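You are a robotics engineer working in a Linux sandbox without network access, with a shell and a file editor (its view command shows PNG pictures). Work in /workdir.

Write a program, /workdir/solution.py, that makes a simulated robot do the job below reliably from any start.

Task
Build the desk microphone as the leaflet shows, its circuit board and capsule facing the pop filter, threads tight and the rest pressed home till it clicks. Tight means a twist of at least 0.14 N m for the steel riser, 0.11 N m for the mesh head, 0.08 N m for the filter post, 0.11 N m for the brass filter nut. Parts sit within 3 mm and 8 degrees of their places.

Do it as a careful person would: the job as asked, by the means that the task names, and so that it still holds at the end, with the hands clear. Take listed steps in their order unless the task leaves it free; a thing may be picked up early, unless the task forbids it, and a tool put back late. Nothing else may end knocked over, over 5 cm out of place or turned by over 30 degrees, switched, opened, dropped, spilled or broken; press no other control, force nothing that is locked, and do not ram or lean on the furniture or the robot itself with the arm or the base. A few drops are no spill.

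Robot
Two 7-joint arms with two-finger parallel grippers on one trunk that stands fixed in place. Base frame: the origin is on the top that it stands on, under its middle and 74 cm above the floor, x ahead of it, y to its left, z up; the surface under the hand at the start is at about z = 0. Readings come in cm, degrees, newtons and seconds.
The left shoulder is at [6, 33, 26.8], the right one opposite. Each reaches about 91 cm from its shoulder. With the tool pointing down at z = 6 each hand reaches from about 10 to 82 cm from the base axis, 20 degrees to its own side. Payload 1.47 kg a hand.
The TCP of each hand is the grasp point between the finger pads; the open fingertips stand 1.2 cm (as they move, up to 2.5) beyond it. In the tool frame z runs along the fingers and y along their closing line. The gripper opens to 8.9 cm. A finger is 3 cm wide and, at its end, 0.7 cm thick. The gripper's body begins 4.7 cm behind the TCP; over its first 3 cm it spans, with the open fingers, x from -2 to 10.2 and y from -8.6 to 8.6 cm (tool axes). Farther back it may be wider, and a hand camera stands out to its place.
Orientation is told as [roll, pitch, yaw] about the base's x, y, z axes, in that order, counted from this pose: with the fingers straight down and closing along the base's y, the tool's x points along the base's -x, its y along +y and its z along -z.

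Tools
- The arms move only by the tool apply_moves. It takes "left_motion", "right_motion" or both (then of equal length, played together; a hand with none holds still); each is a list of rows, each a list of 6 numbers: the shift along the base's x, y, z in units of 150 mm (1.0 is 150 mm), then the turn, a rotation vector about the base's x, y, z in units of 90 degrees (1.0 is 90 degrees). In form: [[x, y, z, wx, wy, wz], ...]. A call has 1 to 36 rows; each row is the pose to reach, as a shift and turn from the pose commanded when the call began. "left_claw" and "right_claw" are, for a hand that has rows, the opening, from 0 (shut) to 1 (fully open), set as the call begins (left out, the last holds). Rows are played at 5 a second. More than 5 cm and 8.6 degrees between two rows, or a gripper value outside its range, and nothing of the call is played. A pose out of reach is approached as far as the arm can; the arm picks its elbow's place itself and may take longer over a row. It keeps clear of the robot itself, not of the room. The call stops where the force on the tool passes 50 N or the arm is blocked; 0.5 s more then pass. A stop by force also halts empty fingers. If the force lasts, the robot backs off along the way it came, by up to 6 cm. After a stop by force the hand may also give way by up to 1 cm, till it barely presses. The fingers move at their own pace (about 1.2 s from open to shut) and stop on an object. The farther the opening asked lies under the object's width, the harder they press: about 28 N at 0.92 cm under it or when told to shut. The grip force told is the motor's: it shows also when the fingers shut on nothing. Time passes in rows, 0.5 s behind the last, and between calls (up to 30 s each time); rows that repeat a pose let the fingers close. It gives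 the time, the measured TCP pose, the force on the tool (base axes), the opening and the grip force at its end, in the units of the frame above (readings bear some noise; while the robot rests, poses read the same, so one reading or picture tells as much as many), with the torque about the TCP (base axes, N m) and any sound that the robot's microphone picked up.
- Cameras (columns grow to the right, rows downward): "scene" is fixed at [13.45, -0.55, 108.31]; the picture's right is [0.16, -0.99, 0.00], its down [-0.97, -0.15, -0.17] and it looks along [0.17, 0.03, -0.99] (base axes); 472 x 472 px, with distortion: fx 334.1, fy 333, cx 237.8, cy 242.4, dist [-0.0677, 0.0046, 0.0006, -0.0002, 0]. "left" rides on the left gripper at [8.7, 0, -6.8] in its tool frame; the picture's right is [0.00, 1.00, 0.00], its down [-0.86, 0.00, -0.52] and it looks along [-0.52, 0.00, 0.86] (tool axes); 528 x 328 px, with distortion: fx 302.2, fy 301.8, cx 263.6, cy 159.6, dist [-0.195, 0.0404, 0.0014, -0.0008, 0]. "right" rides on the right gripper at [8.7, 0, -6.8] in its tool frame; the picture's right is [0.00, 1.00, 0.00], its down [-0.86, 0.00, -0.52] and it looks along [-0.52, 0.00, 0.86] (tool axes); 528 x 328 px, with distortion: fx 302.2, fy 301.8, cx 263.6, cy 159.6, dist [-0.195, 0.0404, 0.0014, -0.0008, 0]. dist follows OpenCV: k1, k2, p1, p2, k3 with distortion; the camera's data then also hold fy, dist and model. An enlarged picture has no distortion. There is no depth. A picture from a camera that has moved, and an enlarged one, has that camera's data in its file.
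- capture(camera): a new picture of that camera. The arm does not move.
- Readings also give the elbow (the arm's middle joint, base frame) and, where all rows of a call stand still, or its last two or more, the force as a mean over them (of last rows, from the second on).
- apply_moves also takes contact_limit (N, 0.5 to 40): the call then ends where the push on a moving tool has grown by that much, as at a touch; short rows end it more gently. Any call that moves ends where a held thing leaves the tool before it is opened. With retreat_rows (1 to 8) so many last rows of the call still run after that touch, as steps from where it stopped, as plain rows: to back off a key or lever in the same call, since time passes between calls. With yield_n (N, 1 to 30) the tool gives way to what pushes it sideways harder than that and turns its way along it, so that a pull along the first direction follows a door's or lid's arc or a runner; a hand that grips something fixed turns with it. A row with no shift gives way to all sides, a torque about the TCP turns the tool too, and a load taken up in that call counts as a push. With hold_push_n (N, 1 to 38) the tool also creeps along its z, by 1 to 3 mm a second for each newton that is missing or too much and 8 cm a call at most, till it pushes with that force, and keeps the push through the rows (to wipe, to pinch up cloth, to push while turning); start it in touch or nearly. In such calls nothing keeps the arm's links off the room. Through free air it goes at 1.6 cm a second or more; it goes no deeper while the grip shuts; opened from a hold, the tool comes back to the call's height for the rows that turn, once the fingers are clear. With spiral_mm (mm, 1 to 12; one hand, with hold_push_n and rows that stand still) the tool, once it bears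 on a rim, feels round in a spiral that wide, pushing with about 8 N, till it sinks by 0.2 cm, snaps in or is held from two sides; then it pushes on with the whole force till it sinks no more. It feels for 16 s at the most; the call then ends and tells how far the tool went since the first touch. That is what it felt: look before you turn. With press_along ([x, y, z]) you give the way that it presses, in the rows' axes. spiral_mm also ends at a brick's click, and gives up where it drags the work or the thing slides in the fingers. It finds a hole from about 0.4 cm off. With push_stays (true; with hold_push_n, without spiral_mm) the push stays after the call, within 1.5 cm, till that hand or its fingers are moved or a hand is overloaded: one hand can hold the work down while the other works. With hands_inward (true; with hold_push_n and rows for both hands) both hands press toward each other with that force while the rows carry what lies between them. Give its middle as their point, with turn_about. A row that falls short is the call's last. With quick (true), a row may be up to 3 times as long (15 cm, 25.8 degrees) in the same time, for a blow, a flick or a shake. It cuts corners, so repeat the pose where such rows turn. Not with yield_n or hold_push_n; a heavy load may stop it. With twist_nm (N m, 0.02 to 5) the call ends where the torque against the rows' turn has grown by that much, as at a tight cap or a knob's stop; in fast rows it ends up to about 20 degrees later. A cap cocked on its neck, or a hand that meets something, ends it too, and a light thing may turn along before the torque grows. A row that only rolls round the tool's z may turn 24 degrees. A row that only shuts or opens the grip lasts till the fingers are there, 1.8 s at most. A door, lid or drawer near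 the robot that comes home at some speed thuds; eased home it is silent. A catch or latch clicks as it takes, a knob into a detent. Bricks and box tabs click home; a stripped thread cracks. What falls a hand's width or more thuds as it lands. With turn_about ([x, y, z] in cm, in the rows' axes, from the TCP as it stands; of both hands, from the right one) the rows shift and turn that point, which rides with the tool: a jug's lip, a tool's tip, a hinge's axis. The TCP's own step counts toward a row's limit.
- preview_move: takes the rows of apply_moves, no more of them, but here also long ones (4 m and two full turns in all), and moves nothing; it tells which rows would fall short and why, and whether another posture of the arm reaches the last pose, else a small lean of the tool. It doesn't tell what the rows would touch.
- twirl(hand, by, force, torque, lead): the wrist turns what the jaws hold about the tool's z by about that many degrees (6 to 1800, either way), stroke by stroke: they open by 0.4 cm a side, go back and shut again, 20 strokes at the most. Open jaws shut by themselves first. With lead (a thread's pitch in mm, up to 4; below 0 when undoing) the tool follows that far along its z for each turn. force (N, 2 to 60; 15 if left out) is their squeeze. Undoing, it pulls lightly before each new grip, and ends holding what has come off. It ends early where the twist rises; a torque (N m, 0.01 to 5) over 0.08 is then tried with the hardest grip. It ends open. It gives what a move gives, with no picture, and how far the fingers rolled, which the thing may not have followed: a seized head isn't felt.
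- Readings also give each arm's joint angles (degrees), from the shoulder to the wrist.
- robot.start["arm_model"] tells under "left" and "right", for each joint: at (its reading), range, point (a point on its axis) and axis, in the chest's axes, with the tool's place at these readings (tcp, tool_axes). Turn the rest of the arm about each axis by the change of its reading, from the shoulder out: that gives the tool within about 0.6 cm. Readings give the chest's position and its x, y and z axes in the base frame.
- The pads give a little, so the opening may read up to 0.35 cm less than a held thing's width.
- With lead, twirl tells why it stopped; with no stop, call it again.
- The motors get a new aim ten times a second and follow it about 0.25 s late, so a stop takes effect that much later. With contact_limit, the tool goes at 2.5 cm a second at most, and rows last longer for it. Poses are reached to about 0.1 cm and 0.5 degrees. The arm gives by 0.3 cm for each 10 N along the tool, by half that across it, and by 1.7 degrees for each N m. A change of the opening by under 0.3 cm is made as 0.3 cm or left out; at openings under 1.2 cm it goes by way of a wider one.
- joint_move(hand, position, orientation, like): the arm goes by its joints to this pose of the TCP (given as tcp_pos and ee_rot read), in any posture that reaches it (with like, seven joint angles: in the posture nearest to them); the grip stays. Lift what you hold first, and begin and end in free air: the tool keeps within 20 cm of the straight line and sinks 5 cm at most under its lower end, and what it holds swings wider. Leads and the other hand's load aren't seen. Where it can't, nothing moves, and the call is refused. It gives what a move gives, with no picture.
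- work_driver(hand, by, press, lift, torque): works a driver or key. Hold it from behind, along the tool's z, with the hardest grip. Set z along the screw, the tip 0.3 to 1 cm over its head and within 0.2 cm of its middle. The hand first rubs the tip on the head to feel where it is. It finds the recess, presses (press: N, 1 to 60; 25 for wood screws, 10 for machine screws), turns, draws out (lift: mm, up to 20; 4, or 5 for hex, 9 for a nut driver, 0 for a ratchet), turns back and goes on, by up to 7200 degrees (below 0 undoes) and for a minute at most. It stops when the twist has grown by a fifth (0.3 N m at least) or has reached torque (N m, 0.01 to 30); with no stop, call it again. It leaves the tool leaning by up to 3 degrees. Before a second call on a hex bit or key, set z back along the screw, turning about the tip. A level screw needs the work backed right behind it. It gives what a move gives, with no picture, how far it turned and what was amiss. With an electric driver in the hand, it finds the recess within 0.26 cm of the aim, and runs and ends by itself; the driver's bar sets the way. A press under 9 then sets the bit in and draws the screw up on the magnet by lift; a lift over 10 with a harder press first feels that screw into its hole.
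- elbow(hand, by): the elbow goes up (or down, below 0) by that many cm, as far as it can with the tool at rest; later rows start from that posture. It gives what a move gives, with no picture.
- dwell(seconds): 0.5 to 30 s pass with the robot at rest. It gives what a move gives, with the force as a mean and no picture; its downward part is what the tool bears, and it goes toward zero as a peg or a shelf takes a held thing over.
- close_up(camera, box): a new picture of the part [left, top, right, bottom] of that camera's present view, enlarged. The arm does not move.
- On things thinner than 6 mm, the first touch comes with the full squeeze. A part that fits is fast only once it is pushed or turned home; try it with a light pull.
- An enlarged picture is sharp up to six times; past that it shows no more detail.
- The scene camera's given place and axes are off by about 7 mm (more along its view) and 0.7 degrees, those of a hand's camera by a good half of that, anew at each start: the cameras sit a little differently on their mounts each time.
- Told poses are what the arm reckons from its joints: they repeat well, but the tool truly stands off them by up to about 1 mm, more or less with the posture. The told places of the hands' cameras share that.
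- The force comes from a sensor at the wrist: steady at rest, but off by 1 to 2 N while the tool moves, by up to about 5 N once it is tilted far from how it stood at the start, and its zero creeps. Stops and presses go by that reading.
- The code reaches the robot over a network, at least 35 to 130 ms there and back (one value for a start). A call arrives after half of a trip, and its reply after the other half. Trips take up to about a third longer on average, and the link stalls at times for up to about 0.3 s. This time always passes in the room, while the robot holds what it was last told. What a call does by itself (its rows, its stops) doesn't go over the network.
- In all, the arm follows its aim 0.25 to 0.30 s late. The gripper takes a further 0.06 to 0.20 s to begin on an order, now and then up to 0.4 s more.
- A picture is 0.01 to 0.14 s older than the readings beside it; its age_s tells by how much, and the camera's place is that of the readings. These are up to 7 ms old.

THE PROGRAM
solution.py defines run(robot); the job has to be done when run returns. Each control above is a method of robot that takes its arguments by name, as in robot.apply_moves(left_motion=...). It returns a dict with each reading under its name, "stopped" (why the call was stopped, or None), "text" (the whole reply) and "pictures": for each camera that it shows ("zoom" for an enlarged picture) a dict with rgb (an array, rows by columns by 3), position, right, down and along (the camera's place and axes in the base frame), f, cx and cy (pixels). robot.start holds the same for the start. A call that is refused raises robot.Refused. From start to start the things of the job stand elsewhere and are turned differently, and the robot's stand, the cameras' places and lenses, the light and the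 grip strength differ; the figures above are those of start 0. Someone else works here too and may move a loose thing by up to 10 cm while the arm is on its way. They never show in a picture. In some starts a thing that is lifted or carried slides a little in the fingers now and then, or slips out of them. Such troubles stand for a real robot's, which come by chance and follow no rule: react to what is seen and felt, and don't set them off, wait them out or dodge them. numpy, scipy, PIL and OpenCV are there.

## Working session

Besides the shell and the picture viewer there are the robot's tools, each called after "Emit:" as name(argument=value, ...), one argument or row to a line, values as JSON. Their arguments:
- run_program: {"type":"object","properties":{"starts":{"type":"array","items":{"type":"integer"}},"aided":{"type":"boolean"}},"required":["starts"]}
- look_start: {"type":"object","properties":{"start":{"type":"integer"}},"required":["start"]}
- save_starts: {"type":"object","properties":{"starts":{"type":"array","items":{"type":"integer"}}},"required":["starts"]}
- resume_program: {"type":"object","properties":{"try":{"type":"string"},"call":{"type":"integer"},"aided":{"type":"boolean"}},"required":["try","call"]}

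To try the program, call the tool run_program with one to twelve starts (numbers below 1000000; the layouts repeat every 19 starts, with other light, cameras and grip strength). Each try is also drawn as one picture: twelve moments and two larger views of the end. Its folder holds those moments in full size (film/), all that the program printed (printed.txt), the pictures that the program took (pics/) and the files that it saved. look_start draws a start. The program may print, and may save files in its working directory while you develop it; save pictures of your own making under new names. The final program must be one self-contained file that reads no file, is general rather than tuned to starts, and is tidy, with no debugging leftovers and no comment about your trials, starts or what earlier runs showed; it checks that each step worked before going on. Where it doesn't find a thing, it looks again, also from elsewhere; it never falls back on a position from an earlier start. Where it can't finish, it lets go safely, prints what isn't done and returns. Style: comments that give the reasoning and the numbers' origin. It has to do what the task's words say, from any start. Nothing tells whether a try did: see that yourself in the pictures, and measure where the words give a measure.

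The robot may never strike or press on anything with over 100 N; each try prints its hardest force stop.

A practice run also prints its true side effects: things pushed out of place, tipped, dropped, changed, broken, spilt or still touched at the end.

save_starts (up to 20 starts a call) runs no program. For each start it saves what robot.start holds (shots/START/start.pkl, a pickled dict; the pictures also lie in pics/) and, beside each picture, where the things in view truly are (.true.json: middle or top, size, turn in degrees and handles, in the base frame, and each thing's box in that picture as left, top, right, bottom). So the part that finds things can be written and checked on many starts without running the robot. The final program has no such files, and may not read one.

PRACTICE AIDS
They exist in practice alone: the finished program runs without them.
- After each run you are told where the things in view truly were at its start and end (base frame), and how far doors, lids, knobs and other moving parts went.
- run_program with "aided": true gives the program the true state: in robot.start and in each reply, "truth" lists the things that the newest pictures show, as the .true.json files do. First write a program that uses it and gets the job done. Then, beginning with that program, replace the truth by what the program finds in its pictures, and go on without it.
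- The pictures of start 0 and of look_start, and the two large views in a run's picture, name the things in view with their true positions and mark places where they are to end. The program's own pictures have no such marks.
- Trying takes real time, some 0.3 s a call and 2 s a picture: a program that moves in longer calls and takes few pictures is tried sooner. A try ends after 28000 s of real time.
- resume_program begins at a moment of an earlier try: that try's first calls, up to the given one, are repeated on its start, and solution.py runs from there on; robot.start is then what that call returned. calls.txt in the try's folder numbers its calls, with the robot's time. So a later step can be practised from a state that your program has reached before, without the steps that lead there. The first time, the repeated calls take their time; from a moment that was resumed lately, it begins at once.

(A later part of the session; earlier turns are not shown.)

```bash
cd /workdir && cat src/a_geom.py src/b_shapes.py src/c_parts.py
```

```text
import copy
from collections import namedtuple
from contextlib import suppress

import cv2
import numpy as np
from scipy.ndimage import binary_dilation, binary_erosion
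from scipy.spatial.distance import cdist
from scipy.spatial.transform import Rotation

# ======================================================================================
# Geometry. Lengths are in cm and angles in degrees; a pose is a 4 x 4 matrix.
# ======================================================================================
X, Y, Z = np.eye(3)
TOOL_DOWN = np.diag([-1.0, 1.0, -1.0])      # the tool's axes at [roll, pitch, yaw] = 0


def unit(v):
    v = np.asarray(v, float)
    return v / (np.linalg.norm(v, axis=-1, keepdims=True) + 1e-12)


def wrap(angle, period=360.0):
    return (angle + period / 2) % period - period / 2


def heading(v):
    return np.degrees(np.arctan2(v[1], v[0]))


def level(angle):
    """The level unit vector with this heading."""
    return np.array([np.cos(np.radians(angle)), np.sin(np.radians(angle)), 0.0])


def rot(axis, angle=1.0):
    """The turn by angle about a unit axis; or by a rotation vector if angle is left out."""
    return cv2.Rodrigues(np.radians(np.asarray(axis, float) * angle))[0]


def rotvec(R):
    return Rotation.from_matrix(R[:3, :3]).as_rotvec(degrees=True)


def angle_between(a, b):
    return np.degrees(np.arccos(np.clip(unit(a) @ unit(b), -1, 1)))


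def pose(p=(0, 0, 0), R=None):
    T = np.eye(4)
    T[:3, 3] = p
    if R is not None:
        T[:3, :3] = R
    return T


def inv(T):
    return pose(-T[:3, :3].T @ T[:3, 3], T[:3, :3].T)


def apply(T, points):
    return np.asarray(points, float) @ T[:3, :3].T + T[:3, 3]


def shifted(T, by):
    return pose(T[:3, 3] + by, T[:3, :3])


def turned(T, R, about):
    """The pose T after the turn R about a point."""
    return pose(about + R @ (T[:3, 3] - about), R @ T[:3, :3])


def tool_axes(yaw, pitch=0):
    """The tool's axes with the jaws level. A positive pitch lifts the camera's side."""
    return rot(Z, yaw) @ rot(Y, pitch) @ TOOL_DOWN


def yaw_of(T):
    return heading(T[:3, 1]) - 90


def way(A, B, step=3.0, swing=7.5, long_way=False):
    """Poses on the straight line from A to B, at most step and swing apart. The turn about the
    vertical is kept apart from the rest, so that level jaws stay level; it may go the long way round."""
    yaw = wrap(yaw_of(B) - yaw_of(A))
    yaw -= 360 * np.sign(yaw) * long_way
    rest, shift = rotvec((rot(Z, yaw) @ A[:3, :3]).T @ B[:3, :3]), B[:3, 3] - A[:3, 3]
    count = int(np.ceil(max(np.linalg.norm(shift) / step, (abs(yaw) + np.linalg.norm(rest)) / swing) - 1e-3))
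    return [pose(A[:3, 3] + shift * s, rot(Z, yaw * s) @ A[:3, :3] @ rot(rest * s))
            for s in np.arange(1, count + 1) / max(count, 1)]


def apart(A, B):
    """The shift and the turn between two poses."""
    return np.linalg.norm(A[:3, 3] - B[:3, 3]), np.linalg.norm(rotvec(A[:3, :3] @ B[:3, :3].T))


def alike(A, B, shift, turn):
    return all(np.less(apart(A, B), (shift, turn)))


def align(a, b):
    """The smallest turn that takes direction a to direction b."""
    return rot(unit(np.cross(a, b)), angle_between(a, b))


# ======================================================================================
# Shapes. A part is a list of simple solids; each can tell which edges a camera would
# see on it, and whether a point lies inside it.
# ======================================================================================
SKIN = 0.025    # a line of sight may graze a solid this deep, so that it doesn't hide its own edges


class Lathe:
    """A solid of revolution about z, given by its outline of (radius, height) corners."""

    def __init__(self, outline, place=None, unseen=()):
        self.outline = np.array(outline, float)
        self.place = pose() if place is None else place
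        self.unseen = unseen        # corners that make no clean edge in a picture
        self.low = self.outline[:, 1].min() - 0.1
        cells = np.round((self.outline - [0, self.low]) / SKIN).astype(np.int32)
        cells[cells[:, 0] == 0, 0] = -3
        section = np.zeros(tuple(cells.max(0)[::-1] + 4), np.uint8)
        cv2.fillPoly(section, [cells], 1)
        self.section = cv2.erode(section, np.ones((3, 3), np.uint8)).astype(bool)
        rims = self.corners().reshape(len(self.outline), -1, 3)
        self.pieces = np.concatenate([rims, np.roll(rims, -1, 0)], 1)     # convex, and together the whole
        self.pieces = self.pieces[np.diff(self.outline[:, 1], append=self.outline[0, 1]) > 0]

    def contains(self, p):
        col = (np.hypot(p[..., 0], p[..., 1]) / SKIN + 0.5).astype(int)
        row = ((p[..., 2] - self.low) / SKIN + 0.5).astype(int)
        return self.section[np.clip(row, 0, len(self.section) - 1),
                            np.minimum(col, self.section.shape[1] - 1)]

    def corners(self, outline=None):
        a = np.linspace(0, 2 * np.pi, 24, endpoint=False)
        return np.vstack([np.c_[r * np.cos(a), r * np.sin(a), 0 * a + z]
                          for r, z in (self.outline if outline is None else outline)])

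    def surface(self):
        return self.corners(subdivided(self.outline))

    def edges(self, eye, gap):
        """Points and directions of the rims, and of the flanks' contours as seen from eye."""
        found = []
        for i, (r, z) in enumerate(self.outline):
            if r > 0 and i not in self.unseen:
                a = np.linspace(0, 2 * np.pi, max(20, int(2 * np.pi * r / gap)), endpoint=False)
                found.append((np.c_[r * np.cos(a), r * np.sin(a), 0 * a + z],
                              np.c_[-np.sin(a), np.cos(a), 0 * a]))
            r2, z2 = self.outline[(i + 1) % len(self.outline)]
            if abs(z2 - z) > 0.25 and r > 0 and r2 > 0:
                c = (r + (r2 - r) / (z2 - z) * (eye[2] - z)) / (np.hypot(eye[0], eye[1]) + 1e-9)
                for side in (-1, 1) if abs(c) < 1 else ():
                    out = level(heading(eye) + side * np.degrees(np.arccos(c)))
                    found.append(line_points(out * r + Z * z, out * r2 + Z * z2, gap))
        return found


class Prism:
    """A convex outline (anticlockwise) drawn out along z from low to high."""

    def __init__(self, outline, low, high, place=None):
        self.outline, self.low, self.high = np.array(outline, float), low, high
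        self.place = pose() if place is None else place
        self.along = unit(np.roll(self.outline, -1, 0) - self.outline)
        self.normals = self.along[:, ::-1] * [1, -1]
        self.reach = (self.normals * self.outline).sum(1) - SKIN
        self.pieces = self.corners()[None]

    def contains(self, p):
        inside = (p[..., 2] > self.low + SKIN) & (p[..., 2] < self.high - SKIN)
        inside[inside] = (p[inside][:, :2] @ self.normals.T < self.reach).all(1)
        return inside

    def corners(self):
        return np.array([[*c, z] for c in self.outline for z in (self.low, self.high)])

    def surface(self):
        return np.array([[*c, z] for c in subdivided(self.outline) for z in subdivided([self.low, self.high])])

    def edges(self, eye, gap):
        found = []
        for i, a in enumerate(self.outline):
            b = self.outline[(i + 1) % len(self.outline)]
            found += [line_points([*a, z], [*b, z], gap) for z in (self.low, self.high)]
            if self.along[i] @ self.along[i - 1] < 0.5:
                found.append(line_points([*a, self.low], [*a, self.high], gap))
        return found


def subdivided(outline):
    """A closed outline with a point at least every 0.3 cm."""
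    return np.concatenate([np.linspace(a, b, int(np.linalg.norm(b - a) / 0.3) + 1, endpoint=False)
                           for a, b in zip(np.array(outline), np.roll(outline, -1, 0))])


def line_points(a, b, gap):
    a, b = np.array(a, float), np.array(b, float)
    n = max(1, int(np.linalg.norm(b - a) / gap))
    return a + np.outer((np.arange(n) + 0.5) / n, b - a), np.tile(unit(b - a), (n, 1))


def box(x, y, z, place=None):
    return Prism([(x[0], y[0]), (x[1], y[0]), (x[1], y[1]), (x[0], y[1])], *z, place)


def rounded(circles):
    """The outline that a band takes round these (x, y, radius) circles."""
    a = np.linspace(0, 2 * np.pi, 48, endpoint=False)
    points = np.vstack([np.c_[x + r * np.cos(a), y + r * np.sin(a)] for x, y, r in circles])
    return cv2.convexHull(points.astype(np.float32))[:, 0].astype(float)


def placed(solids, T):
    """The solids of a part at the pose T, as (solid, pose) pairs."""
    return [(s, T @ s.place) for s in solids]


def moved(solids, T):
    """Copies of the solids that stand at the pose T."""
    copies = [copy.copy(solid) for solid in solids]
    for solid in copies:
        solid.place = T @ solid.place
    return copies


def hidden(points, eye, bodies, depth=9.0):
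    """Which points have one of the bodies between them and the eye (within depth of them)."""
    steps = np.r_[np.arange(0.07, 1.0, 0.07), np.arange(1.0, depth, 0.15)]
    sight = unit(eye - points)
    out = np.zeros(len(points), bool)
    for solid, T in bodies:
        open_ = np.flatnonzero(~out)
        start, way = apply(inv(T), points[open_]), sight[open_] @ T[:3, :3]
        out[open_] = solid.contains(start[:, None] + way[:, None] * steps[:, None]).any(1)
    return out


def visible_edges(solids, T, eye, gap, others=()):
    """Points and directions of the edges that are seen from eye on a part at the pose T."""
    points, ways = [], []
    bodies = placed(solids, T)
    for solid, S in bodies:
        for p, d in solid.edges(apply(inv(S), eye), gap):
            points.append(apply(S, p))
            ways.append(d @ S[:3, :3].T)
    points, ways = np.vstack(points), np.vstack(ways)
    seen = ~hidden(points, eye, bodies + list(others))
    return points[seen], ways[seen]


# ======================================================================================
# The kit. All sizes were measured in enlarged pictures of the parts. A part's z is its
# axis as built in, and its origin is the middle of its underside.
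# ======================================================================================
POST_XY = (7.8, 5.62)       # the small stud, from the big one, in the foot's axes
FACING_X = rot(Y, 90)       # lays a disc's axis along x

SOLIDS = {
    'foot': [Prism(rounded([(-3.5, -2.8, 2.7), (7.5, -3.0, 2.5), (8.0, 5.5, 2.0), (-3.1, 2.8, 3.1)]),
                   0.35, 1.4),
             Lathe([(0, 1.4), (0.5, 1.5), (0.5, 2.6), (0.4, 2.7), (0, 2.7)], unseen=(1, 2)),
             Lathe([(0, 1.4), (0.3, 1.5), (0.3, 2.32), (0.23, 2.4), (0, 2.4)], pose([*POST_XY, 0]),
                   unseen=(1, 2))],
    'riser': [Lathe([(0.6, 0), (1.1, 0), (1.1, 4), (0.6, 4), (0.6, 4.85), (0.45, 5), (0, 5), (0, 1.3),
                     (0.5, 1.3), (0.5, 0.1)], unseen=(8, 9))],
    'mount': [Lathe([(0, 0), (2.89, 0), (2.89, 1.48), (2.6, 1.48), (2.3, 1.0), (2.3, 2.49), (1.98, 2.49),
                     (1.98, 1.6), (0, 1.6)], unseen=(4,))],
    'frame': [Lathe([(0, 0), (1.8, 0), (1.95, 0.15), (1.95, 2), (1.7, 2), (1.7, 2.35), (1.57, 2.5), (0, 2.5)]),
              box((-0.4, 0.4), (1.1, 1.58), (2.5, 6.6)), box((-0.4, 0.4), (-1.58, -1.1), (2.5, 6.6))],
    'board': [box((-0.08, 0.08), (-1.3, 1.3), (0, 4)), box((-0.79, 0.79), (-0.79, 0.79), (0, 0.7)),
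              box((-0.63, 0.63), (-0.55, 0.55), (0.7, 0.95)), box((-0.34, 0.34), (-0.59, 0.59), (2.35, 3.7))],
    'sleeve': [Lathe([(1.73, 0), (2.04, 0), (2.04, 5), (1.73, 5)])],
    'deck': [Lathe([(0, 0), (1.7, 0), (1.7, 0.4), (2, 0.4), (2, 0.7), (1.65, 0.7), (1.65, 1.83), (1.5, 2),
                    (0.3, 2), (0.3, 2.7), (0.22, 2.8), (0, 2.8)], unseen=(2, 8, 9))],
    'capsule': [Lathe([(0.39, 0), (0.9, 0), (0.9, 0.91), (0, 0.91), (0, 0.8), (0.31, 0.8), (0.31, 0.1)],
                      unseen=(5, 6)),
                Lathe([(0, -0.46), (1.28, -0.46), (1.37, -0.37), (1.37, 0.37), (1.28, 0.46), (0, 0.46)],
                      pose([0, 0, 2.45], FACING_X))],
    'ring': [Lathe([(1.69, 0), (2.1, 0), (2.1, 0.6), (1.69, 0.6)])],
    'head': [Lathe([(1.72, 0), (2.03, 0), (2.03, 0.91), (2.03, 4.79), (1.93, 5.19), (1.34, 5.5), (0, 5.5),
                    (0, 5.1), (1.72, 4.9)], unseen=(8,))],
    'post': [Lathe([(0, 0), (1.38, 0), (1.38, 1.05), (0.65, 1.05), (0.65, 12.15), (0.25, 12.15), (0.25, 14.33),
                    (0.18, 14.4), (0, 14.4)], unseen=(6,))],
    'filter': [box((-1.09, 1.09), (-7.8, 1.1), (0, 1)),
               Lathe([(0, -0.05), (2.8, -0.05), (2.8, -0.3), (3.33, -0.3), (3.33, 0.3), (2.8, 0.3), (2.8, 0.05),
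                      (0, 0.05)], pose([0, -5.62, 4.38], FACING_X)),
               Lathe([(0.3, 0.9), (0.31, 0.9), (0.31, 1)], unseen=(0, 1))],
    'nut': [Lathe([(0.27, 0), (0.8, 0), (0.8, 0.37), (1.04, 0.37), (1.04, 1.4), (0.27, 1.4)], unseen=(2,))],
}
ORDER = list(SOLIDS)        # as the leaflet's steps 1 to 13

# Parts that aren't round, with the turns about their own z in which they can lie.
ROLLS = {'foot': (), 'frame': range(0, 180, 30), 'board': (0, 90), 'capsule': (0,), 'filter': (0, 180)}
PERIOD = {'frame': 180, 'board': 180, 'capsule': 180}       # these look the same after half a turn
SPIN = 10                                                   # round parts are tried in turns this far apart
EITHER_END = ('sleeve', 'ring')                             # plain tubes: either end may be up

# A coloured part's hue (see Colours), and the least share of its outline that shows it.
HUES = {'mount': ('red', 0.01), 'board': ('green', 0.15), 'sleeve': ('blue', 0.15), 'deck': ('orange', 0.2),
        'capsule': ('yellow', 0.03), 'ring': ('red', 0.12), 'nut': ('yellow', 0.1)}


class Part:
    """A part of the kit: its shape, the ways in which it can rest, and where it was last seen."""

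    def __init__(self, name):
        self.name, self.solids = name, SOLIDS[name]
        self.T = None           # its pose; None while it is missing
        self.merit = 0.0        # how well a picture showed it there
        self.last_seen = 40 * X     # where to begin looking for it; None once it has been sought in vain
        self.shunned = []       # the (hand, pose) of grips on it that have failed
        self.corners = np.vstack([apply(s.place, s.corners()) for s in self.solids])
        low, high = self.corners.min(0), self.corners.max(0)
        self.middle, self.size, self.height = (low + high) / 2, np.linalg.norm(high - low), high[2]
        grid = np.mgrid[tuple(slice(a + 0.01, b, 0.12) for a, b in zip(low, high))].reshape(3, -1).T
        filled = grid[np.any([s.contains(apply(inv(s.place), grid)) for s in self.solids], 0)]
        self.balance = filled.mean(0)
        self.points = np.vstack([apply(s.place, s.surface()) for s in self.solids] + [filled])
        # One of them in each 0.5 cm cube stands for it when the hand's room is checked.
        self.cloud = self.points[np.unique(np.floor(self.points / 0.5), axis=0, return_index=True)[1]]
        self.rests = [np.eye(3)] + [R for roll in ROLLS.get(name, (0,)) for R in self.rests_at(roll)]

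    def rests_at(self, roll):
        """It can rest on each side of its convex outline that has its balance point above it."""
        turn = rot(Z, roll)
        hull = cv2.convexHull((self.corners @ turn.T)[:, ::2].astype(np.float32))[:, 0]
        balance = (turn @ self.balance)[::2]
        for a, b in zip(hull, np.roll(hull, -1, 0)):
            along = unit(b - a)
            tilt = np.degrees(np.arctan2(along[1], along[0])) % 360
            rise = abs((balance - a) @ (along[::-1] * [1, -1]))
            steady = min((balance - a) @ along, (b - balance) @ along) > 0.17 * rise    # stands a 10 degree tip
            if steady and 5 < tilt < (170 if self.name in EITHER_END else 180.5) and (tilt < 179 or roll == 0):
                yield rot(Y, tilt) @ turn

    def resting(self, R, at):
        """Its pose when it rests, turned by R, with its middle above the point at."""
        p = at - R @ self.middle
        return pose([p[0], p[1], at[2] - (self.corners @ R[2]).min()], R)

    def centre(self, T=None):
        return apply(self.T if T is None else T, self.middle)

    def tilt(self):
        return angle_between(self.T[:3, 2], Z)

    def spins(self):
        """The turns about its own axis that leave it as it was."""
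        step = PERIOD.get(self.name, 360 if self.name in ROLLS else SPIN)
        return [pose(R=rot(Z, angle)) for angle in range(0, 360, step)]

    def lose(self):
        self.last_seen, self.T = self.centre(), None
```

```bash
cd /workdir && cat src/d_view.py src/f_find.py src/g_lens.py
```

```text
# ======================================================================================
# Pictures, and fitting a known shape to the edges in them.
# ======================================================================================
WIDTH, HEIGHT = 528, 328    # px, of every picture from a hand's camera


class View:
    """A picture with the pose of its camera (x to the right, y down, z along the view)."""

    def __init__(self, picture, camera):
        self.rgb = picture['rgb']
        self.camera, self.eye = camera, camera[:3, 3]
        self.focal = np.array([picture['f'], picture.get('fy', picture['f'])], float)
        self.centre = np.array([picture['cx'], picture['cy']], float)
        self.dist = np.array(picture.get('dist', np.zeros(5)), float)
        # The root evens out the grain, so that an edge counts alike in light and shade.
        self.tone = np.sqrt(cv2.GaussianBlur(self.rgb.astype(np.float32), (0, 0), 1.0) + 4)
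        self.blocked = np.zeros((HEIGHT, WIDTH), bool)      # where the hand hides the room
        self.fields = {}

    def project(self, points):
        q = (np.asarray(points, float) - self.eye) @ self.camera[:3, :3]
        xy = q[..., :2] / np.maximum(q[..., 2:], 0.5)
        if self.dist.any():
            k1, k2, p1, p2, _ = self.dist
            x, y = xy[..., 0], xy[..., 1]
            r2 = np.minimum(x * x + y * y, 2.0)     # the lens model ends just outside the picture
            grow = 1 + k1 * r2 + k2 * r2 * r2 + 2 * p1 * y + 2 * p2 * x
            xy = np.stack([x * grow + p2 * r2, y * grow + p1 * r2], -1)
        return xy * self.focal + self.centre

    def at_height(self, pixel, z):
        """The point at height z that this pixel shows."""
        flat = ((np.asarray(pixel, float) - self.centre) / self.focal).reshape(1, 1, 2)
        ray = self.camera[:3, :3] @ [*cv2.undistortPoints(flat, np.eye(3), self.dist).ravel(), 1]
        return self.eye + ray * (z - self.eye[2]) / min(ray[2], -0.05)

    def scale(self, point):
        """Pixels per cm at that point."""
        return self.focal[0] / max((point - self.eye) @ self.camera[:3, 2], 1.0)

    def shows(self, pixels, margin=3):
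        """Which pixels lie in the picture, and not behind the hand."""
        inside = ((pixels >= margin) & (pixels < [WIDTH - 1 - margin, HEIGHT - 1 - margin])).all(-1)
        at = np.clip(pixels + 0.5, 0, [WIDTH - 1, HEIGHT - 1]).astype(int)
        return inside & ~self.blocked[at[..., 1], at[..., 0]]

    def outline(self, solids, T):
        """The convex patches that a shape at the pose T covers in the picture."""
        patches = []
        for solid, S in placed(solids, T):
            pieces = apply(S, solid.pieces)
            patches += list(self.project(pieces[((pieces - self.eye) @ self.camera[:3, 2]).min(1) > 0.5]))
        return patches

    def cover(self, solids, T, grow=0):
        mask = paint(self.outline(solids, T), (HEIGHT, WIDTH))
        return (cv2.dilate(mask, disc(grow)) if grow else mask) > 0

    def normals(self, points, ways):
        """The pixels of edge points, and the directions across their edges."""
        pixels = self.project(points)
        return pixels, unit(self.project(points + 0.01 * ways) - pixels)[:, ::-1] * [1, -1]

    def nearest_edges(self, pixels, across, reach):
        """For each point: how far across its edge the best edge of the picture lies, and how clear it is."""
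        steps = np.arange(-reach - 1, reach + 1.01, 0.5)
        lines = pixels[:, None] + across[:, None] * steps[:, None]
        profile = 0
        for aside in (-2, 0, 2):    # the mean along the edge calms the grain
            at = (lines + aside * (across[:, ::-1] * [1, -1])[:, None]).astype(np.float32)
            profile = profile + cv2.remap(self.tone, at, None, cv2.INTER_LINEAR, None, cv2.BORDER_REPLICATE) / 3
        slope = np.linalg.norm(profile[:, 2:] - profile[:, :-2], axis=2)
        before, here, after, steps = slope[:, :-2], slope[:, 1:-1], slope[:, 2:], steps[2:-2]
        merit = (here >= before) * (here >= after) * here / (here + FAINT) * np.exp(-(steps / reach) ** 2)
        best = np.arange(len(merit)), merit.argmax(1)
        a, b, c = before[best], here[best], after[best]
        offset = steps[best[1]] + 0.5 * np.clip(0.5 * (a - c) / (a - 2 * b + c - 1e-9), -1, 1)
        return offset, b * b / (b * b + FAINT ** 2) * (merit[best] > 0)

    def edge_field(self, blur):
        """The edges' directions as complex numbers of twice their angle, up to 1 long. Texture and
        grain point all ways and so cancel out; an edge counts the same whichever side is the brighter."""
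        if blur not in self.fields:
            soft = cv2.GaussianBlur(self.tone, (0, 0), 0.8)
            du, dv = cv2.Sobel(soft, -1, 1, 0) / 8, cv2.Sobel(soft, -1, 0, 1) / 8
            field = np.dstack([(du * du - dv * dv).sum(2), 2 * (du * dv).sum(2)])
            field /= (du * du + dv * dv).sum(2)[..., None] + (0.6 * FAINT) ** 2
            crest = cv2.Canny((du * 1000).astype(np.int16), (dv * 1000).astype(np.int16), 30, 50, L2gradient=True)
            field[self.blocked | (crest == 0)] = 0
            field = cv2.GaussianBlur(field, (0, 0), blur) * np.float32(2.3 * blur)     # 1 again on a clean edge
            field /= np.maximum(np.linalg.norm(field, axis=2, keepdims=True), 1)
            field = cv2.copyMakeBorder(field, 1, 1, 1, 1, cv2.BORDER_CONSTANT, value=0)
            self.fields[blur] = field.view(np.complex64)[..., 0]
        return self.fields[blur]

    def support(self, pixels, across, blur):
        """How well the picture bears out an edge at each of these points, from -1 to 1."""
        u, v = np.moveaxis(np.clip(pixels + 1.5, 0, [WIDTH + 1, HEIGHT + 1]).astype(np.int16), -1, 0)
        return (self.edge_field(blur)[v, u] * (across[..., 0] - 1j * across[..., 1]).astype(np.complex64) ** 2).real


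FAINT = 0.25    # a slope of View.tone per pixel, some three times that of the grain


def disc(radius):
    return cv2.getStructuringElement(cv2.MORPH_ELLIPSE, (2 * int(radius) + 1,) * 2)


def paint(patches, shape):
    mask = np.zeros(shape, np.uint8)
    for patch in patches:
        corners = np.clip(patch * 8, -2e5, 2e5).astype(np.int32)
        cv2.fillConvexPoly(mask, cv2.convexHull(corners), 1, cv2.LINE_8, 3)
    return mask


def freedom(shifts=(), turns=(), shift=0.01, turn=0.1):
    """How unsure a pose is, as a covariance: by shift (cm) and turn (degrees) in all ways,
    and more along or about the given vectors, whose lengths tell by how much."""
    C = np.diag([shift ** 2] * 3 + [turn ** 2] * 3)
    for v in shifts:
        C[:3, :3] += np.outer(v, v)
    for v in turns:
        C[3:, 3:] += np.outer(v, v)
    return C


def settle(sight, T, plane, reach, axis=Z, swing=0):
    """The pose near T at which a shape's edges are best borne out by one picture. All shifts within
    reach along the plane's two vectors are tried, with all turns within swing about the axis."""
    view, edges = sight
    points, ways = edges(T)
    seen = np.flatnonzero(view.shows(view.project(points), -20))
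    if len(seen) < 8:
        return T
    seen = seen[::max(1, len(seen) // 120)]
    points, ways, middle = points[seen], ways[seen], points[seen].mean(0)
    step = max(2.0 / view.scale(middle), reach / 10)
    line = np.arange(-int(reach / step), int(reach / step) + 1) * step
    grid = np.stack(np.meshgrid(line, line), -1).reshape(-1, 2)
    grid = grid[np.hypot(*grid.T) <= reach + step / 2]
    shifts = (view.project(middle + grid @ np.array(plane)) - view.project(middle)).astype(np.float32)
    count = int(np.radians(swing) * np.linalg.norm(points - middle, axis=1).max() / (1.5 * step))
    best = -np.inf, T
    for angle in np.linspace(-swing, swing, 2 * count + 1) if count else [0]:
        R = rot(axis, angle)
        pixels, across = view.normals(middle + (points - middle) @ R.T, ways @ R.T)
        merit = view.support(pixels.astype(np.float32) + shifts[:, None], across, 1.8).mean(1)
        merit -= 0.03 * ((grid ** 2).sum(1) / reach ** 2 + (angle / max(swing, 1)) ** 2)    # of equals, the nearest
        if merit.max() > best[0]:
            best = merit.max(), shifted(turned(T, R, middle), grid[merit.argmax()] @ np.array(plane))
    return best[1]


def fit_edges(sights, T, unsure, reach=0.15):
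    """Moves the pose T so that a shape's edges fall on those in the pictures.

    sights: (view, edges) pairs, where edges(T) gives the points and directions to be seen.
    reach: how far off (cm) the edges may be at first. Returns the pose, and how well the
    pictures bear out its edges (0 for a wrong pose, 0.5 to 1 for a right one).
    """
    stiffness, moved, support = np.linalg.inv(unsure), np.zeros(6), []
    for k, reach in enumerate(np.minimum(reach, [1, 0.12, 0.08, 0.06, 0.04, 0.04])):
        if k % 3 == 0:
            drawn, drawn_at = [edges(T) for _, edges in sights], inv(T)
        rows, misses, weights, support = [], [], [], []
        for (view, _), (points, ways) in zip(sights, drawn):
            points, ways = apply(T @ drawn_at, points), ways @ (T @ drawn_at)[:3, :3].T
            seen = view.shows(view.project(points))
            if seen.sum() < 8:
                continue
            points, (pixels, across) = points[seen], view.normals(points[seen], ways[seen])
            scale = view.scale(points.mean(0))
            near = max(reach * scale, 2.0)
            offset, clear = view.nearest_edges(pixels, across, near)
            clear *= np.clip(view.support(pixels + across * offset[:, None], across, 1.0), 0, 1)
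            support.append(view.support(pixels, across, 1.0))
            pull = np.stack([((view.project(points + 0.01 * e) - pixels) * across).sum(1) for e in np.eye(3)], 1) * 100
            rows.append(np.c_[pull, np.radians(np.cross(points - T[:3, 3], pull))] / scale)
            misses.append(offset / scale)
            # The errors of a picture's points go together; they count as 20 readings of 0.02 cm each.
            weights.append(clear / (1 + (offset / (0.4 * near)) ** 2) * 20 / len(points) / max(0.02, reach / 3) ** 2)
        if not rows:
            return T, 0.0
        J, miss, weight = np.vstack(rows), np.concatenate(misses), np.concatenate(weights)
        step = np.linalg.solve(J.T @ (J * weight[:, None]) + stiffness, J.T @ (weight * miss) - stiffness @ moved)
        moved += step
        T = pose(T[:3, 3] + step[:3], rot(step[3:]) @ T[:3, :3])
    return T, float(np.concatenate(support).mean())


# ======================================================================================
# Telling the parts from the bench, and from each other.
# ======================================================================================
BENCH_TINT = np.array([-0.42, -0.19])   # the blue mat's log(R/B) and log(G/B) under white light


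def tint_of(rgb, blur):
    logs = np.log(cv2.GaussianBlur(rgb.astype(np.float32), (0, 0), blur) + 6)
    return logs[..., :2] - logs[..., 2:]


def colour_cast(view):
    """By how much this camera and the light shift all colours; the mat fills most of a wide picture."""
    tint = tint_of(view.rgb, 3)[view.rgb[..., 2] > 60]
    return np.median(tint[tint[:, 0] < np.percentile(tint[:, 0], 10) + 0.2], 0) - BENCH_TINT


class Colours:
    """What a picture's pixels show, at about the given number of pixels per cm."""

    def __init__(self, view, cast, scale, shrink=1.0):
        self.shrink = shrink
        rgb, blocked = (cv2.resize(a, None, fx=shrink, fy=shrink, interpolation=cv2.INTER_AREA)
                        for a in (view.rgb, view.blocked.astype(np.uint8)))
        tint = tint_of(rgb, 0.8) - cast
        strength, hue = np.linalg.norm(tint, axis=2), np.degrees(np.arctan2(tint[..., 1], tint[..., 0])) % 360
        vivid = (strength > 0.35) & (blocked == 0)
        self.hues = {'red': vivid & ((hue < 16) | (hue > 320)), 'orange': vivid & (hue > 14) & (hue < 35),
                     'yellow': vivid & (hue > 33) & (hue < 65), 'green': vivid & (hue > 80) & (hue < 175),
                     'blue': vivid & (hue > 195) & (hue < 230) & (strength > 0.72)}
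        # The bench is a wide stretch that is blue and without edges. Shade keeps its tint.
        off = np.linalg.norm(tint - BENCH_TINT, axis=2)
        light = np.log(cv2.GaussianBlur(rgb.astype(np.float32).mean(2), (0, 0), 1.0) + 10)
        smooth = np.hypot(cv2.Sobel(light, -1, 1, 0), cv2.Sobel(light, -1, 0, 1)) / 8 < 0.04
        plain = ((off < 0.24) & smooth & (blocked == 0)).astype(np.uint8)
        _, labels, stats, _ = cv2.connectedComponentsWithStats(plain, connectivity=4)
        wide = stats[:, cv2.CC_STAT_AREA] > 14 * scale ** 2      # more than fits inside the ring
        wide[0] = False
        self.bench = wide[labels] | ((cv2.dilate(wide[labels].astype(np.uint8), disc(1)) > 0) & (off < 0.24))
        # Evidence of a thing, from -1 to 1. Sharp shadows and mirrored blue say next to nothing.
        usual = np.median(light[self.bench]) if self.bench.any() else 0
        self.pale = (light > usual - 0.1) & ~(self.bench | self.hues['yellow'] | self.hues['orange'])     # paper: 0.35 over
        sure = np.maximum((off - 0.12) / 0.15, (light - usual - 0.2) / 0.15)
        shade = np.clip((usual - light - 0.15) / 0.5, 0, 0.7)
        self.evidence = np.where(self.bench, shade - 1, np.clip(sure, 0.25, 1)).astype(np.float32) * (blocked == 0)

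    def place(self, patches):
        return [(patch + 0.5) * self.shrink - 0.5 for patch in patches]

    def suits(self, name, mask):
        """Whether the pixels under the mask have the colours of that part."""
        shares = {hue: where[mask].mean() for hue, where in self.hues.items()}
        hue, least = HUES.get(name, (None, 0))
        foreign = sum(share for other, share in shares.items() if other not in (hue, 'blue'))     # steel mirrors blue
        return shares.get(hue, 0) >= least and foreign < (0.25 if hue is None else 0.35 + shares[hue])


def stencil(patches, shape, rim):
    """1 inside a shape and -0.5 in a rim around it: a thing must fill it and end with it."""
    inside = paint(patches, shape)
    return (1.5 * inside - 0.5 * cv2.dilate(inside, disc(rim))).astype(np.float32)


def guesses(part, view, colours, at, spread):
    """Poses within spread of the point at whose outlines match the picture best."""
    scale = view.scale(at) * colours.shrink
    rim, slack = max(2, round(0.35 * scale)), int(spread * scale) + 1
    border = int(part.size * scale * 1.5) + slack + rim
    evidence = cv2.copyMakeBorder(colours.evidence, *[border] * 4, cv2.BORDER_CONSTANT, value=0)
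    found = []
    for k, rest in enumerate(part.rests):
        upright = abs(rest[2, 2]) > 0.999
        span = PERIOD.get(part.name, 360 * (part.name in ROLLS)) if upright else 360
        for yaw in np.arange(0, span or 1, 10 if part.size > 9 else 15):
            R = rot(Z, yaw) @ rest
            rise = part.centre(part.resting(R, at))[2]
            below = view.at_height(view.project(at), rise) * [1, 1, 0] + Z * at[2]
            T = part.resting(R, below)
            patches = colours.place(view.outline(part.solids, T))
            low = np.floor(np.vstack(patches).min(0)).astype(int) - rim - 1
            size = np.ceil(np.vstack(patches).max(0)).astype(int) + rim + 2 - low
            (left, top), (right, bottom) = low + border - slack, low + size + border + slack
            if min(left, top) < 0 or right > evidence.shape[1] or bottom > evidence.shape[0]:
                continue
            shape = stencil([patch - low for patch in patches], size[::-1], rim)
            _, merit, _, best = cv2.minMaxLoc(cv2.matchTemplate(evidence[top:bottom, left:right], shape, cv2.TM_CCORR))
            middle = part.centre(T)
            move = view.at_height(view.project(middle) + (np.array(best) - slack) / colours.shrink, middle[2]) - middle
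            found.append((merit, merit / np.abs(shape).sum(), k, yaw, shifted(T, move)))
    found.sort(key=lambda guess: -guess[0])
    kept = []
    for merit, share, k, yaw, T in found:
        if share > 0.25 and merit > 0.7 * found[0][0] and len(kept) < 8 \
                and all(k != k2 or abs(wrap(yaw - yaw2)) > 25 for k2, yaw2, _ in kept) \
                and sum(k == k2 for k2, _, _ in kept) < 4:
            kept.append((k, yaw, T))
    return [T for _, _, T in kept]


def edges_of(solids, view, others=()):
    """What fit_edges needs to draw a shape for this view, with a point for every five pixels."""
    return view, lambda T: visible_edges(solids, T, view.eye, max(0.08, 5 / view.scale(T[:3, 3])), others)


def on_bench(part, T):
    """The ways in which a resting part can differ from the pose T."""
    lying = abs(T[2, 2]) < 0.999
    turns = [15 * Z * (lying or part.name in ROLLS), 15 * T[:3, 2] * (lying and part.name == 'frame')]
    return freedom([X, Y], turns)


def recognise(parts, view, cast, at, spread, expected=None):
    """The (merit, part, pose) of every reading of what this picture shows near the point at."""
    def covered(part, T):
        return paint(colours.place(view.outline(part.solids, T)), colours.bench.shape)

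    readings = []
    shrink = min(1.0, (7 if min(part.size for part in parts) < 16 else 3) / view.scale(at))
    colours = Colours(view, cast, view.scale(at) * shrink, shrink)
    for part in parts:
        tries = [T for T in guesses(part, view, colours, at, spread) if colours.suits(part.name, covered(part, T) > 0)]
        for T in tries + [part.T] * (part is expected):
            sight = edges_of(part.solids, view)
            T = settle(sight, T, (X, Y), 0.7, Z, 20 * (part.name in ROLLS or abs(T[2, 2]) < 0.999))
            T, support = fit_edges([sight], T, on_bench(part, T))
            inside = covered(part, T)
            rim = cv2.dilate(inside, disc(3)) > cv2.dilate(inside, disc(1))
            if inside.any() and rim.any():
                contrast = (colours.evidence[inside > 0].mean() - colours.evidence[rim].mean()) / 2
                readings.append((support + contrast, part, T))
    return sorted(readings, key=lambda reading: -reading[0])


# ======================================================================================
# The hand as its own camera sees it. The camera sits on its mount up to 1 cm and 0.7
# degrees off its told place, so the true place is worked out from the fingers' outlines.
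# ======================================================================================
TOLD_MOUNT = pose([8.645, 0, -6.74], rot(Y, -31.27) @ rot(Z, 90))     # the told camera, in the tool's axes

# Straight stretches of one finger's outline in the tool's axes, with the jaws wide open and shut.
FINGER_EDGES = {
    'open': [((1.70, 5.025, 0.05), (1.70, 5.025, 0.70)), ((0.92, 5.708, -2.05), (0.91, 5.708, -0.45)),
             ((1.62, 4.64, 0.907), (1.62, 4.94, 0.907)), ((-0.85, 4.44, 1.076), (1.15, 4.44, 1.089)),
             ((-1.464, 4.44, -1.3), (-1.476, 4.44, 0.5))],
    'shut': [((1.69, 0.585, 1.25), (1.69, 0.585, 1.90)), ((0.91, 1.268, -0.85), (0.90, 1.268, 0.75)),
             ((1.61, 0.2, 2.100), (1.61, 0.5, 2.100)), ((0.90, 0.8, 1.134), (0.90, 1.15, 1.134))],
}


def finger_edges(view, state):
    ends = np.array(FINGER_EDGES[state])
    ends = np.vstack([ends, ends * [1, -1, 1]])
    points = np.vstack([np.linspace(a, b, 14) for a, b in ends])
    ways = np.repeat(unit(ends[:, 1] - ends[:, 0]), 14, 0)
    return view, lambda T: (apply(T, points), ways @ T[:3, :3].T)


def finger_solids(opening):
    """The fingers and their knuckles, as far as they stand in the camera's view."""
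    tip, half = tip_reach(opening), opening / 2
    return [box(x, sorted(side * (half + np.array(y))), (tip - z[0], tip - z[1])) for side in (-1, 1)
            for x, y, z in (((-1.6, 1.7), (0, 0.6), (4.0, 0)), ((-0.9, 0.95), (0, 1.3), (5.0, 1.2)),
                            ((-1.6, 1.7), (0, 2.2), (7.0, 3.9)), ((-1.6, 1.7), (0, 4.0), (8.0, 5.5)))]


def rough_mount(picture):
    """The camera's place in the tool's axes, from a wide picture with the jaws open."""
    sight = finger_edges(View(picture, TOLD_MOUNT), 'open')
    T, _ = max((fit_edges([sight], settle(sight, pose(Z * depth), (X, Y), 1.2), freedom(shift=0.5, turn=0.7))
                for depth in (-0.9, -0.45, 0, 0.45, 0.9)), key=lambda fit: fit[1])
    return inv(T) @ TOLD_MOUNT


def exact_mount(pictures, mount):
    """The same from enlarged (picture, jaws' state) pairs, and how well they bear it out."""
    sights = [finger_edges(View(picture, mount), state) for picture, state in pictures]
    T, support = fit_edges(sights, pose(), freedom(shift=0.5, turn=2.0))
    return inv(T) @ mount, support
```

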